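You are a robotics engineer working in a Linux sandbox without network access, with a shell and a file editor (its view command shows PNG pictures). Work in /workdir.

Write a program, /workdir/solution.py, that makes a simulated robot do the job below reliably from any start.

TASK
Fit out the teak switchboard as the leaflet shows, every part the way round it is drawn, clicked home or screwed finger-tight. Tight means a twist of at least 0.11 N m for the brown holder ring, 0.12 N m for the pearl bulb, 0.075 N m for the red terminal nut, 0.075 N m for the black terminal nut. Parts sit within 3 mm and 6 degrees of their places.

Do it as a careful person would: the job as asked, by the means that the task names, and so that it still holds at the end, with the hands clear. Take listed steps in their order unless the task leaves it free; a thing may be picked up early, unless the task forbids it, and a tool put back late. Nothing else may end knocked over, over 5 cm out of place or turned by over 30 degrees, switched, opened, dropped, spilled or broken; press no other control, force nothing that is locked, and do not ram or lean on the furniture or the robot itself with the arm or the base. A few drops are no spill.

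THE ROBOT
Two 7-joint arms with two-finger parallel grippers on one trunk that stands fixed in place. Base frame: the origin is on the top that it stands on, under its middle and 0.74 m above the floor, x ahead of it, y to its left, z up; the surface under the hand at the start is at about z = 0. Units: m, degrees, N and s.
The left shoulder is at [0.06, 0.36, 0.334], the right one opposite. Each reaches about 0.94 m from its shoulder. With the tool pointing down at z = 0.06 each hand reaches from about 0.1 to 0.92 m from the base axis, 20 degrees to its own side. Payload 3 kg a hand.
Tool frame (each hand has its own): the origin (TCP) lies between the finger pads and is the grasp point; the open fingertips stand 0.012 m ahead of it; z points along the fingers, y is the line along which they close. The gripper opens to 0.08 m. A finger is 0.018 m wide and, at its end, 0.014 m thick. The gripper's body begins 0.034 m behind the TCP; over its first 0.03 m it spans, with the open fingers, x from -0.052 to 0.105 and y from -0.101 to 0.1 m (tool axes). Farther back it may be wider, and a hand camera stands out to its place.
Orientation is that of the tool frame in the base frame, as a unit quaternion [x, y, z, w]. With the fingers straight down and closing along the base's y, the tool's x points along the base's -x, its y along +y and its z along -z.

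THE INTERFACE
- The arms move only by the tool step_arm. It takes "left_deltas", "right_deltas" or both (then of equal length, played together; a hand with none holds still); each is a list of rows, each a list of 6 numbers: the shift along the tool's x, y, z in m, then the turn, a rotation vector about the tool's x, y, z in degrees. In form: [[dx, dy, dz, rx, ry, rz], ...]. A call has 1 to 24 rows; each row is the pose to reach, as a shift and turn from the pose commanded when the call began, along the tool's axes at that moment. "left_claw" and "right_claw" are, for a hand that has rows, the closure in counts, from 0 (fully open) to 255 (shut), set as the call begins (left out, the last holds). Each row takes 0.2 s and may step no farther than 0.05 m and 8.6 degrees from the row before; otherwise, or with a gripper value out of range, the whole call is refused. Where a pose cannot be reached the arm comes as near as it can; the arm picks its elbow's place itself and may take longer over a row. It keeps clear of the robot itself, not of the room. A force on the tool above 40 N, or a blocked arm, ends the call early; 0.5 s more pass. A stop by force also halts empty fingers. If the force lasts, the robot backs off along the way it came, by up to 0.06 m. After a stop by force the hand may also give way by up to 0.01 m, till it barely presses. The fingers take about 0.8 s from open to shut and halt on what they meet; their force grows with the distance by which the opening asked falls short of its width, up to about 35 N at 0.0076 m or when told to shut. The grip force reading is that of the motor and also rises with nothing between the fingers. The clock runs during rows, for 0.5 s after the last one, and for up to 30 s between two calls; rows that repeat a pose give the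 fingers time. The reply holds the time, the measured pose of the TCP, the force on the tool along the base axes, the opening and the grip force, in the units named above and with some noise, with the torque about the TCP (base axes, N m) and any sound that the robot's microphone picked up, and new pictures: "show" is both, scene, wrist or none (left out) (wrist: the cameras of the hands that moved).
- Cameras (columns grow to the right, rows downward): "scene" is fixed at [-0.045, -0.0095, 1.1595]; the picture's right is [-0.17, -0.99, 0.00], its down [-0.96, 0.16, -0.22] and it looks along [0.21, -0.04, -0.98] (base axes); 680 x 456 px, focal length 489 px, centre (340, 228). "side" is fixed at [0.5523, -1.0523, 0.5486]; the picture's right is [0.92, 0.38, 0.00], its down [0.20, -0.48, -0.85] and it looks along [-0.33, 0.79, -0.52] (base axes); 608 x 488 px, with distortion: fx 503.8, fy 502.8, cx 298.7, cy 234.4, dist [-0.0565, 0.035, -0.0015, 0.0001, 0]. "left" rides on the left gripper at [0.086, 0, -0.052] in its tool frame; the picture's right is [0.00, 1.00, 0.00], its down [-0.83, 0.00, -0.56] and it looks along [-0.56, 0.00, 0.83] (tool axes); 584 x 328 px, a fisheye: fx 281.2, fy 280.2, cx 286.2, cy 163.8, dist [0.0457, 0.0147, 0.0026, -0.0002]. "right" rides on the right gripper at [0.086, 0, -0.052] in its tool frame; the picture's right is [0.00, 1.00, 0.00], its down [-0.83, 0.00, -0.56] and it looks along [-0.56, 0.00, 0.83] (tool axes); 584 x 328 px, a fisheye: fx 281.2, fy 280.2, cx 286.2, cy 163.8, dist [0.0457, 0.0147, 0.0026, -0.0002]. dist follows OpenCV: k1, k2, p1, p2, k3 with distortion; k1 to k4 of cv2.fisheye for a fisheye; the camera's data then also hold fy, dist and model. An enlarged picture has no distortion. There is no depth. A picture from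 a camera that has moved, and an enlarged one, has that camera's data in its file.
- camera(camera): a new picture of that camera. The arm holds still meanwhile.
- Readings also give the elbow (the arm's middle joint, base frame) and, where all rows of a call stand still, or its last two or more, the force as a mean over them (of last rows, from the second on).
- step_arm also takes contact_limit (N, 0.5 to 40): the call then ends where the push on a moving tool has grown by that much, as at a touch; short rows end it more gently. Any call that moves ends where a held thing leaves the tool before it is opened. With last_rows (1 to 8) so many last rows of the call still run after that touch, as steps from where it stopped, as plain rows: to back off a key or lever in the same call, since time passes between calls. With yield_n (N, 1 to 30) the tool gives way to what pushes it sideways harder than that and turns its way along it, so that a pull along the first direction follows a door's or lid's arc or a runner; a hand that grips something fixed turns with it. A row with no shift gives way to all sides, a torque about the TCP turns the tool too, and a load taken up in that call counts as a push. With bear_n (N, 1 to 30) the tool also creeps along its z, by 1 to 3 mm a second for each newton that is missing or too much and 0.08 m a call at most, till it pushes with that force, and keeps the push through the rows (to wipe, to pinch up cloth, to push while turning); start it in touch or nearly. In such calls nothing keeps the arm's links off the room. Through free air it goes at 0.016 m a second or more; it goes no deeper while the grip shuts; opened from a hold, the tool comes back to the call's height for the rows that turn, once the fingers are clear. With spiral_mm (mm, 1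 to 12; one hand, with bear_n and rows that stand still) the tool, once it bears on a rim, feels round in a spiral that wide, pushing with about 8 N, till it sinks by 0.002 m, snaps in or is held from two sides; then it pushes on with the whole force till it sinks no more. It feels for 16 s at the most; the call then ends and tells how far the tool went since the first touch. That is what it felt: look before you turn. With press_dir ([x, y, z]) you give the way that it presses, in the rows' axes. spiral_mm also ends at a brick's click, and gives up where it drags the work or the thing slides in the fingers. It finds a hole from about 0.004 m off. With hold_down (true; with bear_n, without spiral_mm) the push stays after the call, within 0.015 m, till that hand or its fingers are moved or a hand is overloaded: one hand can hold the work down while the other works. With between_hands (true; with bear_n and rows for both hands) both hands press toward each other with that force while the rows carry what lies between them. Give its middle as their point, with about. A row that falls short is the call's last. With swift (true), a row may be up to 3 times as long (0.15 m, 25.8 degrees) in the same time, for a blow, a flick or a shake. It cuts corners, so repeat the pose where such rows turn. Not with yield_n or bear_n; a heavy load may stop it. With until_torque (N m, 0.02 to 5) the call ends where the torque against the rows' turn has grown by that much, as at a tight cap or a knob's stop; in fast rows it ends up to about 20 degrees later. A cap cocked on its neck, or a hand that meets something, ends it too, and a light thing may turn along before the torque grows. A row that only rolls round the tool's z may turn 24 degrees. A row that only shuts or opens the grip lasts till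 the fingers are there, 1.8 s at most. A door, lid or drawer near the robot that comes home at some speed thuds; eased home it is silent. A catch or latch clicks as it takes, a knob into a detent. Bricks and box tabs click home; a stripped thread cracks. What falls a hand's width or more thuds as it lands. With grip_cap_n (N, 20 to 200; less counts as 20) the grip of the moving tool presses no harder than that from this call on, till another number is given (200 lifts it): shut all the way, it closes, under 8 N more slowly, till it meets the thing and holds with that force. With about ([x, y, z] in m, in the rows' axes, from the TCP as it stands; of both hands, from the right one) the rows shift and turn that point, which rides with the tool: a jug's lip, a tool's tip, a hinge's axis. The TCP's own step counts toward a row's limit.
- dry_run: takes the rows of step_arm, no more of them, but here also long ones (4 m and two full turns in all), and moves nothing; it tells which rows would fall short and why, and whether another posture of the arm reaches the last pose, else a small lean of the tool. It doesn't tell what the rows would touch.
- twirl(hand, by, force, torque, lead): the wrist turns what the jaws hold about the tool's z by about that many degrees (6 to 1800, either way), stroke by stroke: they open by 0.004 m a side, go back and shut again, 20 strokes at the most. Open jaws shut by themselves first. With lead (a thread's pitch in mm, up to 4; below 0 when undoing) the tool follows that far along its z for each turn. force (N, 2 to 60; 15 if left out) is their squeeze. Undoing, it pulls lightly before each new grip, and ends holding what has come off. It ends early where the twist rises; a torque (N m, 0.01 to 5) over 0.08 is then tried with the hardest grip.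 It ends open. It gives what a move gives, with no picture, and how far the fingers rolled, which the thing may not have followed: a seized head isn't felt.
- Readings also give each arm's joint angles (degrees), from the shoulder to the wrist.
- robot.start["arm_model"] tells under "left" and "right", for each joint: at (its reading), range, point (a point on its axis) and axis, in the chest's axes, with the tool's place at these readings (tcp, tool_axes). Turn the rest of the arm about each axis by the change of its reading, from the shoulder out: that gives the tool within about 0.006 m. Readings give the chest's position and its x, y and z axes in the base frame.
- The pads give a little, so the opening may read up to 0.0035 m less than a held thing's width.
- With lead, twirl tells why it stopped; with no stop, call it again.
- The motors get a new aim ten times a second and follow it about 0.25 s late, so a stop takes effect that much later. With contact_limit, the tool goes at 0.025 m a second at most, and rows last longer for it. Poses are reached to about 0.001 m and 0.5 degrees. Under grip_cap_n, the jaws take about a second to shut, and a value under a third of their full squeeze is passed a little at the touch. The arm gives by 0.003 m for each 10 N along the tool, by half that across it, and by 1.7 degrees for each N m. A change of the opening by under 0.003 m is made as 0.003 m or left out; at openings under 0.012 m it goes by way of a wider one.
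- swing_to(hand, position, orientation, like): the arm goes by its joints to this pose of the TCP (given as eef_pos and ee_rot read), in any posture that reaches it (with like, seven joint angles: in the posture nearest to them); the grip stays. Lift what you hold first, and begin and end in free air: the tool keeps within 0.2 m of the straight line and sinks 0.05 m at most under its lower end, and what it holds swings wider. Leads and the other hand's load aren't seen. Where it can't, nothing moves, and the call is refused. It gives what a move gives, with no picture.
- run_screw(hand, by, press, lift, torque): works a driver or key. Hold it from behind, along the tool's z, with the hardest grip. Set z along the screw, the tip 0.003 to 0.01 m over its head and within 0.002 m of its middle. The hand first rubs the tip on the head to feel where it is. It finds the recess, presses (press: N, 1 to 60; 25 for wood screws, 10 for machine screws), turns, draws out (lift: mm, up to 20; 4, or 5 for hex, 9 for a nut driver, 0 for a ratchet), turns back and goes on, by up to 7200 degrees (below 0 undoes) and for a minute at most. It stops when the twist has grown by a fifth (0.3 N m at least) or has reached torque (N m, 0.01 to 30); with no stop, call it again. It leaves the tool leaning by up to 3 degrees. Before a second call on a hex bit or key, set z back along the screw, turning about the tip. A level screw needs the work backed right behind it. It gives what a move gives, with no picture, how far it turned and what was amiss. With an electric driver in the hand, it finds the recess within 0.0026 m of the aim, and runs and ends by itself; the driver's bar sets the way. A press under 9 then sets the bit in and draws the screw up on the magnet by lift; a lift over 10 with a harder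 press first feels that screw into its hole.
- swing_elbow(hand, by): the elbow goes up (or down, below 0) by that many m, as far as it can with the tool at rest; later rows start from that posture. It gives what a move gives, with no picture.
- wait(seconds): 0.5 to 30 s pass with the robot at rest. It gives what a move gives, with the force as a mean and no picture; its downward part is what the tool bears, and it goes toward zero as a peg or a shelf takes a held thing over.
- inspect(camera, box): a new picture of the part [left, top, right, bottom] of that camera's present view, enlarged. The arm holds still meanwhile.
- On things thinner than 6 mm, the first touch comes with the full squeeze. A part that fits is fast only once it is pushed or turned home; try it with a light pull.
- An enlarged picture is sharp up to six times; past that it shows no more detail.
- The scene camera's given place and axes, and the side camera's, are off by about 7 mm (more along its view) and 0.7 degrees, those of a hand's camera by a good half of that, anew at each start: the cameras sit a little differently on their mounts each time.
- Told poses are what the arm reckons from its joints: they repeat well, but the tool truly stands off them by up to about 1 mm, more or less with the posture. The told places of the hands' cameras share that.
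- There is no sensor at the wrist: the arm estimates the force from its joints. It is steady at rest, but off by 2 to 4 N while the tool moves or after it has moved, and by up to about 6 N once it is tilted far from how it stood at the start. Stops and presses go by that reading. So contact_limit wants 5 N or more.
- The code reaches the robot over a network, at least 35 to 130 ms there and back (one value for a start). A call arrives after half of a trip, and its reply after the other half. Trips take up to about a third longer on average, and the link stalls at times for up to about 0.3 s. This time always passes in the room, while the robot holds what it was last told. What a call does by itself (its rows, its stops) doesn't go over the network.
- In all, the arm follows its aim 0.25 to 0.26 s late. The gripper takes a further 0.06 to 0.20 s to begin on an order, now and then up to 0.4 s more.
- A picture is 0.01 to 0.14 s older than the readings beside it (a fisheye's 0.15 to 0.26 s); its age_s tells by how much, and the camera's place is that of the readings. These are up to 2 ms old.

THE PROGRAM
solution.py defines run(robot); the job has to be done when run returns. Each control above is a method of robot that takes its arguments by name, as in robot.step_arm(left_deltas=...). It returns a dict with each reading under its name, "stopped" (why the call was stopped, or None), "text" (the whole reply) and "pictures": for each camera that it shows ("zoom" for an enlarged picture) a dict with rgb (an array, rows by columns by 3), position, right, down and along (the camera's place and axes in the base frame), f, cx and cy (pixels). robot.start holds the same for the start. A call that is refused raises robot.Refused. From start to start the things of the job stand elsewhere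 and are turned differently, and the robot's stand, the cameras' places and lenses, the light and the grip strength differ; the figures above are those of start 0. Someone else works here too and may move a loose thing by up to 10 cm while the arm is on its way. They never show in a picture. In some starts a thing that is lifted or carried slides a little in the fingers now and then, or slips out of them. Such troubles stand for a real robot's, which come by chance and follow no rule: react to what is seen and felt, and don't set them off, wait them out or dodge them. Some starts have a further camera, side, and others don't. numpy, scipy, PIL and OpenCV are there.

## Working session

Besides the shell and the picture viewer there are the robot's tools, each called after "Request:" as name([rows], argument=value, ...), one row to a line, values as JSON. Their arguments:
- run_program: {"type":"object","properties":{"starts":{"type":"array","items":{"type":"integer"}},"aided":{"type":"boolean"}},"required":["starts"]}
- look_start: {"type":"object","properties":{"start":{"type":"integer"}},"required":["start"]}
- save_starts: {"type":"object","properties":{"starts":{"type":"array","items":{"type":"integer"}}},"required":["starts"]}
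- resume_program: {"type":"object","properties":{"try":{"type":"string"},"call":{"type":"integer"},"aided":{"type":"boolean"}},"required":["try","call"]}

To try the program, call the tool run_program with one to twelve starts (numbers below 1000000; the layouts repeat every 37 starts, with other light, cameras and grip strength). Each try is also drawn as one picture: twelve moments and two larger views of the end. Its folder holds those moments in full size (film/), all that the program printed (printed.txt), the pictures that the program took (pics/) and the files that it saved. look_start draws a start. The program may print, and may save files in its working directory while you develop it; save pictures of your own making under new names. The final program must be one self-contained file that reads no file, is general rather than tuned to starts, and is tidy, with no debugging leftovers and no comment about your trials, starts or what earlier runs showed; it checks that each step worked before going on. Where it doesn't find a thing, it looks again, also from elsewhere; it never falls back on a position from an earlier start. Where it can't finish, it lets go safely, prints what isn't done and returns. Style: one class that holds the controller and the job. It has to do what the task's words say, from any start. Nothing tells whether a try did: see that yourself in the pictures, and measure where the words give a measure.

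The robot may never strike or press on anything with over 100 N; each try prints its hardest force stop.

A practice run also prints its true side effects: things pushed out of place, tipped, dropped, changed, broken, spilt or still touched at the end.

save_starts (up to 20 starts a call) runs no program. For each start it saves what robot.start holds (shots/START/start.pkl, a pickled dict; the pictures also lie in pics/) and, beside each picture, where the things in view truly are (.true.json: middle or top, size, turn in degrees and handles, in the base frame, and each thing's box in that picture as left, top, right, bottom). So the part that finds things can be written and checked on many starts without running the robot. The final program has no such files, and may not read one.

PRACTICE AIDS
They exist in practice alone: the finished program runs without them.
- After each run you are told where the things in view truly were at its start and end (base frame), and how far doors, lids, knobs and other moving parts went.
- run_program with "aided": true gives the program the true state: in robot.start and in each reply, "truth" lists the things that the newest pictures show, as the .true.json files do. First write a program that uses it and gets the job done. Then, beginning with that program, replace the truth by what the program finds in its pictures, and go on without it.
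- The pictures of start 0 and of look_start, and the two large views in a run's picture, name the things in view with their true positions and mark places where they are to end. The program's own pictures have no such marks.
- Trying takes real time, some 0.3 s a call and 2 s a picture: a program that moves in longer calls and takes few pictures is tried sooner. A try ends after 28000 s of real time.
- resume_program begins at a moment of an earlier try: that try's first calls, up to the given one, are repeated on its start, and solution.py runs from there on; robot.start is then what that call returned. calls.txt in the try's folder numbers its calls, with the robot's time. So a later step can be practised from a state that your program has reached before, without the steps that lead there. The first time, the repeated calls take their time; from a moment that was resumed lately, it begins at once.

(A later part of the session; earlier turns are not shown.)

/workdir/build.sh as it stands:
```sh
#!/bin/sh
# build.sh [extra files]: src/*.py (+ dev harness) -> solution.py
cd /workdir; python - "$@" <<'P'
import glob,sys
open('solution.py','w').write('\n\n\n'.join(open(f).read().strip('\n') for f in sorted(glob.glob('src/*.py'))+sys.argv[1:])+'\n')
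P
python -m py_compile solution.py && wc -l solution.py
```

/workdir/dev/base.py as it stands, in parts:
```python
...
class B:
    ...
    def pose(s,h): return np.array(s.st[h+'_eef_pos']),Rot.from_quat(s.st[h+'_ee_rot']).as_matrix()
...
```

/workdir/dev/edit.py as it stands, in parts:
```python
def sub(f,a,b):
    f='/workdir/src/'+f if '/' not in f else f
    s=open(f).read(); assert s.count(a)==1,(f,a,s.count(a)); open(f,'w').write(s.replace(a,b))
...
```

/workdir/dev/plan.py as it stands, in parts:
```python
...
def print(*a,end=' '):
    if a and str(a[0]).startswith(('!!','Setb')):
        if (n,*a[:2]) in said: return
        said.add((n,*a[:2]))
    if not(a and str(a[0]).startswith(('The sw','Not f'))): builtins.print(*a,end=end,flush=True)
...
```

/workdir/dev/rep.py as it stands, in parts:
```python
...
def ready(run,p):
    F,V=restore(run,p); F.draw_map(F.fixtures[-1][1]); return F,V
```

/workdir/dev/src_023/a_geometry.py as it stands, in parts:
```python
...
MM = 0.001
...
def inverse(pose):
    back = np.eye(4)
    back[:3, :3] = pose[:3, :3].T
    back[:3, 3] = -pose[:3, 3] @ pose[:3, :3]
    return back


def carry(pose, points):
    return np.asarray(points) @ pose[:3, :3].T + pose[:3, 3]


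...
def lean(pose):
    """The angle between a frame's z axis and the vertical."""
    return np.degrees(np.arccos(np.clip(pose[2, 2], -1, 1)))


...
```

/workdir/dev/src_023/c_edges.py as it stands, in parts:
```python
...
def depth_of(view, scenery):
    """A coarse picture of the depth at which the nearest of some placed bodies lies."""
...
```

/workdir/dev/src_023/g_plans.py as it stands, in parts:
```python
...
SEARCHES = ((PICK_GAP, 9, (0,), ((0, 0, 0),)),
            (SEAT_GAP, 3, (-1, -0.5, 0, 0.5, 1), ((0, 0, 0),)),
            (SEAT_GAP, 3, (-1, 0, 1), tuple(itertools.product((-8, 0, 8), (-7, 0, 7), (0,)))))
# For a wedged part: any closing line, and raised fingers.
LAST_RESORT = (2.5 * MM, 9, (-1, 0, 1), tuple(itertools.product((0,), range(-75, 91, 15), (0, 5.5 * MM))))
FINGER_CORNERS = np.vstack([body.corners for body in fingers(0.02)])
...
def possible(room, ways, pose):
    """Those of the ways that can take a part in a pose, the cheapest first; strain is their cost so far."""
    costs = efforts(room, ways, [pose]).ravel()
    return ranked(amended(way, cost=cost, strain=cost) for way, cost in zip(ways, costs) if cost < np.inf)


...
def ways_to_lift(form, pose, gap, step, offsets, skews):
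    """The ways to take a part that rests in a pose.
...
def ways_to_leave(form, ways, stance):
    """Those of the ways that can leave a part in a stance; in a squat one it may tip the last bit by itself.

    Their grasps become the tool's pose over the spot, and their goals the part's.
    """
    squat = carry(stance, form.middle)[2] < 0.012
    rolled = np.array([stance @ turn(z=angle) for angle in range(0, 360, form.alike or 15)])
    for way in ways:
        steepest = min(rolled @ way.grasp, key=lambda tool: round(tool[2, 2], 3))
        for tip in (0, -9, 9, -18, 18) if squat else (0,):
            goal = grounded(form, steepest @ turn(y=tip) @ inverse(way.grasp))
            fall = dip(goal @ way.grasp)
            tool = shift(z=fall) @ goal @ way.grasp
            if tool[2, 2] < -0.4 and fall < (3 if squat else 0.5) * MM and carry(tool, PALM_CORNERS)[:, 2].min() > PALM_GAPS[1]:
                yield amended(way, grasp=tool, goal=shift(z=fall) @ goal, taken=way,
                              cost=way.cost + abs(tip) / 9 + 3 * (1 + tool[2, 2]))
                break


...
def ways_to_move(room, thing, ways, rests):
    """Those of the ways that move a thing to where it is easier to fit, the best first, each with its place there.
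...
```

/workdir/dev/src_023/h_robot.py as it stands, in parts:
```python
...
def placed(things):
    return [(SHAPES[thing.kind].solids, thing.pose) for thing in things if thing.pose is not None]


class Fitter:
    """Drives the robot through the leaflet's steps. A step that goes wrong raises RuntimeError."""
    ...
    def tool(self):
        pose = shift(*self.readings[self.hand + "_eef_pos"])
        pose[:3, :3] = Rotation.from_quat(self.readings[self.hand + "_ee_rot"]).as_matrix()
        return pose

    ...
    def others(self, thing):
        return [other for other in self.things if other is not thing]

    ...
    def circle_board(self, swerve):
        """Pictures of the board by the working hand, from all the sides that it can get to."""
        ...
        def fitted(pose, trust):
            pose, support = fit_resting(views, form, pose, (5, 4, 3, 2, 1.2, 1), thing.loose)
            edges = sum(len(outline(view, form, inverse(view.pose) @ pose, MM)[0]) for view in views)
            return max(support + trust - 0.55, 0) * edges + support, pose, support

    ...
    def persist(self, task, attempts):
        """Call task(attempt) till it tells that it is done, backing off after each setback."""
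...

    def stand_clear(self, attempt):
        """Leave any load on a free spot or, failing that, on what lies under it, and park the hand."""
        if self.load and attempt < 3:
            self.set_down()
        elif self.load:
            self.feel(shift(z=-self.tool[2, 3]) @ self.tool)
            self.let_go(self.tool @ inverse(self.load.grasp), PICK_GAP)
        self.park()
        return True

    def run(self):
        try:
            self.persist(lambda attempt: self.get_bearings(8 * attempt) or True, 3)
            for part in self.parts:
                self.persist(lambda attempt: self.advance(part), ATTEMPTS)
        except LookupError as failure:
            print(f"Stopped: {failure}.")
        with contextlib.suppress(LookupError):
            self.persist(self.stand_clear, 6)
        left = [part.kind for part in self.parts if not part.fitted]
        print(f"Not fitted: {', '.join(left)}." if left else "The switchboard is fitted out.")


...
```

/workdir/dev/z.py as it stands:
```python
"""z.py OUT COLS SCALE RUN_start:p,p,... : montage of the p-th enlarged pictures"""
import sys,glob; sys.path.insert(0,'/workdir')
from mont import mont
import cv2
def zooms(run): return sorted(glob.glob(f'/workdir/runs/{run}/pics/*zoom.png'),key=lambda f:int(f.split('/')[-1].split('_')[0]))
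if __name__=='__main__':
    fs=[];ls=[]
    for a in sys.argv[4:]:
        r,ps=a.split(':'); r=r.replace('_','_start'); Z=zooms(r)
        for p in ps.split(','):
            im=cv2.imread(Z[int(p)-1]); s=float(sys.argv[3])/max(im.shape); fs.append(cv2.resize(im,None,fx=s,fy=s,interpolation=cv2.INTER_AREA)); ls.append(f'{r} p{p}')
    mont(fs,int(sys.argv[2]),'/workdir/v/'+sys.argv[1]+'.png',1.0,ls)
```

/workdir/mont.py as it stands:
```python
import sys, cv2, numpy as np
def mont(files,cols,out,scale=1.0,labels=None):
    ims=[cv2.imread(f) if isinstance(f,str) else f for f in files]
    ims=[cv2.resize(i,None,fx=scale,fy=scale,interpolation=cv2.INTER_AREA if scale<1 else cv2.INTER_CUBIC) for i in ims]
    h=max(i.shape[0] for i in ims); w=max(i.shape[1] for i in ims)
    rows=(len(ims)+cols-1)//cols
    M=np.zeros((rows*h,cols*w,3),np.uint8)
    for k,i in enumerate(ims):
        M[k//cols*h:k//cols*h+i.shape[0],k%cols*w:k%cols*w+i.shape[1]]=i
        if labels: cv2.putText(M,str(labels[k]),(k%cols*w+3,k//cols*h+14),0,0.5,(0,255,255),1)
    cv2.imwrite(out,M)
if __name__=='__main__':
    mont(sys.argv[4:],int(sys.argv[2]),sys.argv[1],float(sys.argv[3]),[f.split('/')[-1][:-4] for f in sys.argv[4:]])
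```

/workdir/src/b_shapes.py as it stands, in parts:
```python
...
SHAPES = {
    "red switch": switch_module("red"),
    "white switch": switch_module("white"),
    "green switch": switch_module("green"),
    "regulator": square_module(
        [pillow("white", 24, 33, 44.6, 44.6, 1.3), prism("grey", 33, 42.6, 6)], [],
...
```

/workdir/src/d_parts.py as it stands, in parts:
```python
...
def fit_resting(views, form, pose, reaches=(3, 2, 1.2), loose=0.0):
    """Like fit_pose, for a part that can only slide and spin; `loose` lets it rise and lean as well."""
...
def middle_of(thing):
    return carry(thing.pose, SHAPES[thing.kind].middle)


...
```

View /workdir/v/a.png

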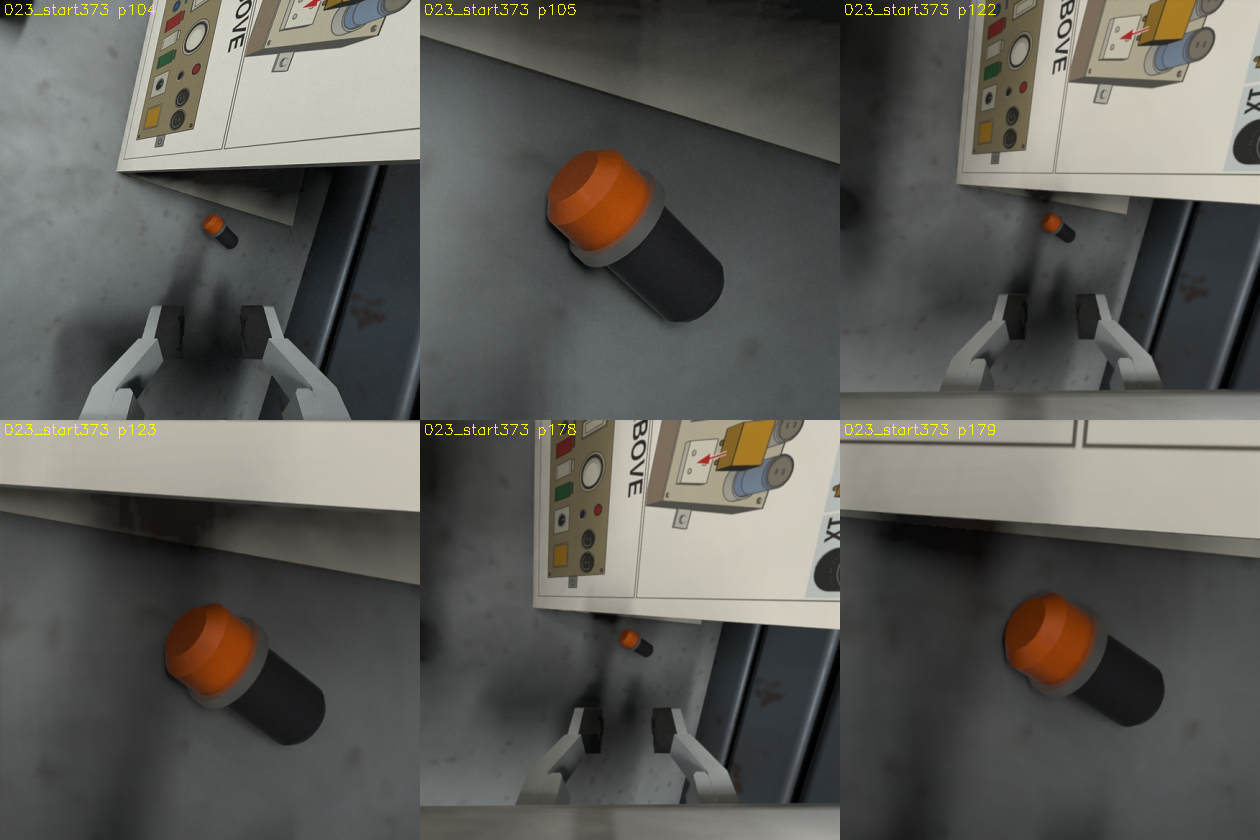

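```bash
cd /workdir; cat > /tmp/t14.py <<'EOF'
exec(open('/workdir/dev/rep.py').read())
import time
F,V=ready('023_start373',106); l=V(106).l; F.hand=l['hand']
Fitter.tool=property(lambda s:l['tool']); F.shortfall=lambda r:0
th=F.parts[7]; Lf=F.fixtures[-1][1]; print(Lf[:3,3],carry(inverse(Lf),middle_of(th))*1e3,(inverse(Lf)@th.pose)[:3,2],th.loose)
print([(t.kind,np.int32(carry(inverse(Lf),middle_of(t))*1e3)) for t in F.things if t.pose is not None and np.linalg.norm(middle_of(t)-middle_of(th))<0.25])
room=F.room(without=th)
for s in (*SEARCHES,LAST_RESORT):
    t=time.time(); W=ways_to_lift(SHAPES[th.kind],th.pose,*s); P=possible(room,W,th.pose); M=ways_to_move(room,th,P,[]); print(len(W),len(P),len(M),round(time.time()-t,1))
    for w in M[:2]: g=inverse(Lf)@th.pose@w.grasp; print('  ',w.hand,round(w.cost,1),round(w.strain,1),round(w.width,3),g[:3,3]*1e3,g[:3,1],g[:3,2],lean(w.place))
EOF
OMP_NUM_THREADS=1 python /tmp/t14.py
```

```text
[0.52 0.16 0.  ] [236.76  95.36   9.89] [-0.43 -0.9   0.1 ] 0
[('orange pilot light', array([236,  95,   9], dtype=int32)), ('blue capacitor', array([ 223, -100,   27], dtype=int32)), ('knob', array([ 291, -107,    8], dtype=int32))]
140 0 0 0.0
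2100 0 0 0.1
12672 0 0 0.2
8460 2 0 1.5
```

```bash
cd /workdir; cat > /tmp/e6.py <<'EOF'
exec(open('/workdir/dev/edit.py').read())
sub('g_plans.py','key=lambda tool: round(tool[2, 2], 3))','key=lambda tool: round(tool[2, 2] + abs(tool[2, 1]), 3))')
sub('g_plans.py','LAST_RESORT = (2.5 * MM, 9, (-1, 0, 1),','LAST_RESORT = (2.5 * MM, 6, (-1.4, -0.7, 0, 0.7, 1.4),\n              ')
sub('h_robot.py','''    def stand_clear(self, attempt):''','''    def review(self):
        """Look the finished board over; a part that does not show at its seat does not count as fitted."""
        views = self.circle_board(0)
        for part in self.parts:
            for view in views:
                view.depth = depth_of(view, self.fixtures + view.fingers + placed(self.others(part)))
            part.fitted = fit_resting(views, SHAPES[part.kind], part.pose, (2, 1))[1] > 0.25

    def stand_clear(self, attempt):''')
sub('h_robot.py','''ATTEMPTS)
        except LookupError''','''ATTEMPTS)
            self.persist(lambda attempt: self.review() or True, 2)
        except LookupError''')
EOF
python /tmp/e6.py; OMP_NUM_THREADS=1 python /tmp/t14.py; sed -n 125,167p src/c_edges.py; cat dev/flip.py | head -40
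```

```text
[0.52 0.16 0.  ] [236.76  95.36   9.89] [-0.43 -0.9   0.1 ] 0
[('orange pilot light', array([236,  95,   9], dtype=int32)), ('blue capacitor', array([ 223, -100,   27], dtype=int32)), ('knob', array([ 291, -107,    8], dtype=int32))]
140 0 0 0.0
2100 0 0 0.1
12672 0 0 0.2
21684 7 4 0.8
   right 14.0 7.4 0.053 [249.69 103.84  16.89] [ 0.07 -1.   -0.  ] [-0.5  -0.04 -0.87] 84.0
   right 14.8 8.2 0.053 [245.86 103.55  16.89] [ 0.07 -1.   -0.  ] [-0.5  -0.04 -0.87] 84.0
    fraction = np.clip(0.5 * (before - after) / np.minimum(before - 2 * top + after, -1e-6), -0.5, 0.5)
    return steps[best + 1] + fraction, contrast[rows, best] * (merit.max(1) > 0)


def fit_edges(views, form, place, spreads, reaches, spacing=1.2 * MM, start=None):
    """Adjust the numbers of `place` until the shape's edges lie on those of the pictures.

    place(numbers, view) is the shape's pose in that camera's frame; spreads say how far each
    number may plausibly be from zero. Returns the numbers and the share of edge points that fit.
    """
    spreads = np.asarray(spreads, float)
    numbers = np.zeros(len(spreads)) if start is None else np.array(start, float)
    support = 0.0
    for reach in reaches:
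        matches = []
        for view in views:
            seen = place(numbers, view)
            points, pixels, normals = outline(view, form, seen, spacing)
            if len(points):
                span = max(2.0, reach * view.f / np.median(carry(seen, points)[:, 2]))
                offsets, contrast = find_edges(view, pixels, normals, span)
                matches.append(Record(view=view, points=points, normals=normals, contrast=contrast,
                                      goals=pixels + offsets[:, None] * normals, span=np.full(len(points), span)))
        if sum(len(match.points) for match in matches) < 12:
            return numbers, 0.0

        def misfit(trial):
            return np.concatenate([
                ((project(m.view, carry(place(trial, m.view), m.points)) - m.goals) * m.normals).sum(1)
                for m in matches])

        contrast = np.concatenate([match.contrast for match in matches])
        span = np.concatenate([match.span for match in matches])
        errors = misfit(numbers)
        slopes = np.column_stack([(misfit(numbers + 1e-3 * step) - errors) / 1e-3 for step in np.diag(spreads)])
        change = np.zeros(len(spreads))
        for scale in (0.6, 0.4, 0.3, 0.25):
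            weights = np.clip(contrast / 0.15, 0, 1) ** 2 / (1 + ((errors + slopes @ change) / (scale * span)) ** 2) ** 2
            weighted = slopes.T * (weights / (scale * span) ** 2)
            change = -np.linalg.solve(weighted @ slopes + np.eye(len(spreads)), weighted @ errors + numbers / spreads)
        numbers = numbers + change * spreads
        support = np.mean((np.abs(errors + slopes @ change) < 0.5 * span) * np.clip((contrast - 0.03) / 0.05, 0, 1))
    return numbers, support
"""planning only: can each kind be got from each attitude to its seat?"""
exec(open('/workdir/dev/rep.py').read())
import time
rng=np.random.default_rng(int(sys.argv[2])); run='019_start'+sys.argv[1]
S=stream(f'/workdir/runs/{run}/states.pkl'); done=set()
for i in map(int,sys.argv[3:] or (0,3,5,7,9,11,12,13,14,15,16)):
    st=[s for s in S if sum(p.fitted for p in s['parts'][i:])==0][-1]
    F=Fitter(Stub); vars(F).update(st); F.draw_map(F.fixtures[-1][1]); F.shortfall=lambda p:0; F.snags={h:[] for h in HANDS}; F.load=None
    t=F.parts[i]; form=SHAPES[t.kind]; print(f'\n{t.kind}:',end='')
    for a in form.attitudes[1:]:
        room=F.room(without=t)
        while 1:
            t.pose=shift(rng.uniform(.15,.55),rng.uniform(-.45,.45))@turn(z=rng.uniform(0,360))@a
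            if headroom(room.layers,carry(t.pose,form.corners))[1]>-1e-4: break
        t.loose=0; print(f'  [{t.pose[0,3]:.2f},{t.pose[1,3]:.2f}] {lean(t.pose):.0f}',end=''); t0=time.process_time()
        for k in range(5):
            w=F.choose(t,SEARCHES)
            if w is None: print(' NONE',end=''); break
            if w.goal is not None: break
            p=t.pose; t.pose=None; m=ways_to_move(F.room(),t,[amended(w,cost=0)],F.rests_for(t))
            if not m: print(' NOWHERE',end=''); break
            t.pose=grounded(form,m[0].place); t.pose=turned_over(t,UPRIGHT); print(f'>{lean(t.pose):.0f}({w.cost:.0f})',end='')
        else: print(' LOOP',end='')
        print(f' {time.process_time()-t0:.0f}s',end='',flush=True)
```

```bash
cd /workdir; ./build.sh dev/harness.py; (OMP_NUM_THREADS=1 timeout 500 python dev/flip.py 17 5 > /tmp/flip.txt 2>&1 &) ; cd /tmp; OMP_NUM_THREADS=1 timeout 280 python /workdir/dev/sim.py 20 > /tmp/sim.txt 2>&1; grep "Setback\|fitted\|sim \|Error" /tmp/sim.txt | tail; tail -20 /tmp/sim.txt | tr '\n' ' '; sleep 45; cat /tmp/flip.txt
```

```text
2002 solution.py
The switchboard is fitted out.
sim 1256 real 42 pics 117 MB 214 left []
[574 p113 1229s]    twirl  rose to the torque asked for [] 950.0 [365.9 -67.  111.7] 52.7    rest [ 0.2 -0.1] 0 0.79    rest [ 0.1 -0.1] 0 0.89    rest [0.1 0.2] 0 0.76    rest [0.2 0.2] 0 1.0    rest [0.3 0.5] 0 0.94    rest [ 0.2 -0.3] 0 0.88    rest [-0. -0.] 0 0.71    rest [ 0.2 -0.5] 0 0.94    rest [ 0.4 -0.4] 0 0.9    rest [-0.1 -0. ] 0 1.0    rest [-0.3  0.3] 0 1.0    rest [-0.1  0.3] 0 0.88    rest [-0.2  0.8] 0 0.85    rest [0.5 0.5] 0 1.0    rest [0.3 1. ] 0 0.99    rest [-0.5  0.1] 0 1.0    rest [0.1 0.1] 0 0.95 The switchboard is fitted out. sim 1256 real 42 pics 117 MB 214 left [] 
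red switch:  [0.47,0.28] 85>0(7) 1s  [0.26,-0.40] 85>85(8)>0(8) 3s  [0.31,-0.41] 180>85(13)>0(6) 6s
regulator:  [0.32,0.43] 85>85(7)>0(3) 2s  [0.26,0.34] 180>85(11)>0(4) 6s
fuse carrier:  [0.51,0.33] 74>0(6) 1s  [0.43,-0.45] 74>74(7)>0(4) 1s  [0.47,-0.17] 90>74(6)>0(3) 2s  [0.31,0.39] 90>74(8)>0(3) 1s  [0.25,0.22] 108>74(9)>0(3) 2s  [0.41,-0.35] 108>90(10)>0(5) 3s  [0.23,-0.10] 180>108(15)>74(6)>0(4) 12s
orange pilot light:  [0.30,0.19] 84 NONE 1s  [0.53,0.44] 180>84(10)>0(4) 3s
red nut:  [0.47,-0.31] 90>90(8)>0(5) 2s  [0.49,-0.09] 180>180(101)>180(11)>90(11)>0(6) 16s
grey capacitor:  [0.34,0.41] 90>0(6) 1s  [0.31,-0.45] 180>90(10)>0(5) 10s
blue capacitor:  [0.40,0.39] 90>0(5) 1s  [0.28,0.44] 180>90(8)>0(4) 4s
tester:  [0.48,-0.31] 90>13(6) 1s  [0.21,0.02] 90>90(8)>13(6) 2s
```

```bash
cd /workdir; pkill -f flip.py; tail -4 /tmp/flip.txt
```

```text
red nut:  [0.47,-0.31] 90>90(8)>0(5) 2s  [0.49,-0.09] 180>180(101)>180(11)>90(11)>0(6) 16s
grey capacitor:  [0.34,0.41] 90>0(6) 1s  [0.31,-0.45] 180>90(10)>0(5) 10s
blue capacitor:  [0.40,0.39] 90>0(5) 1s  [0.28,0.44] 180>90(8)>0(4) 4s
tester:  [0.48,-0.31] 90>13(6) 1s  [0.21,0.02] 90>90(8)>13(6) 2s
```

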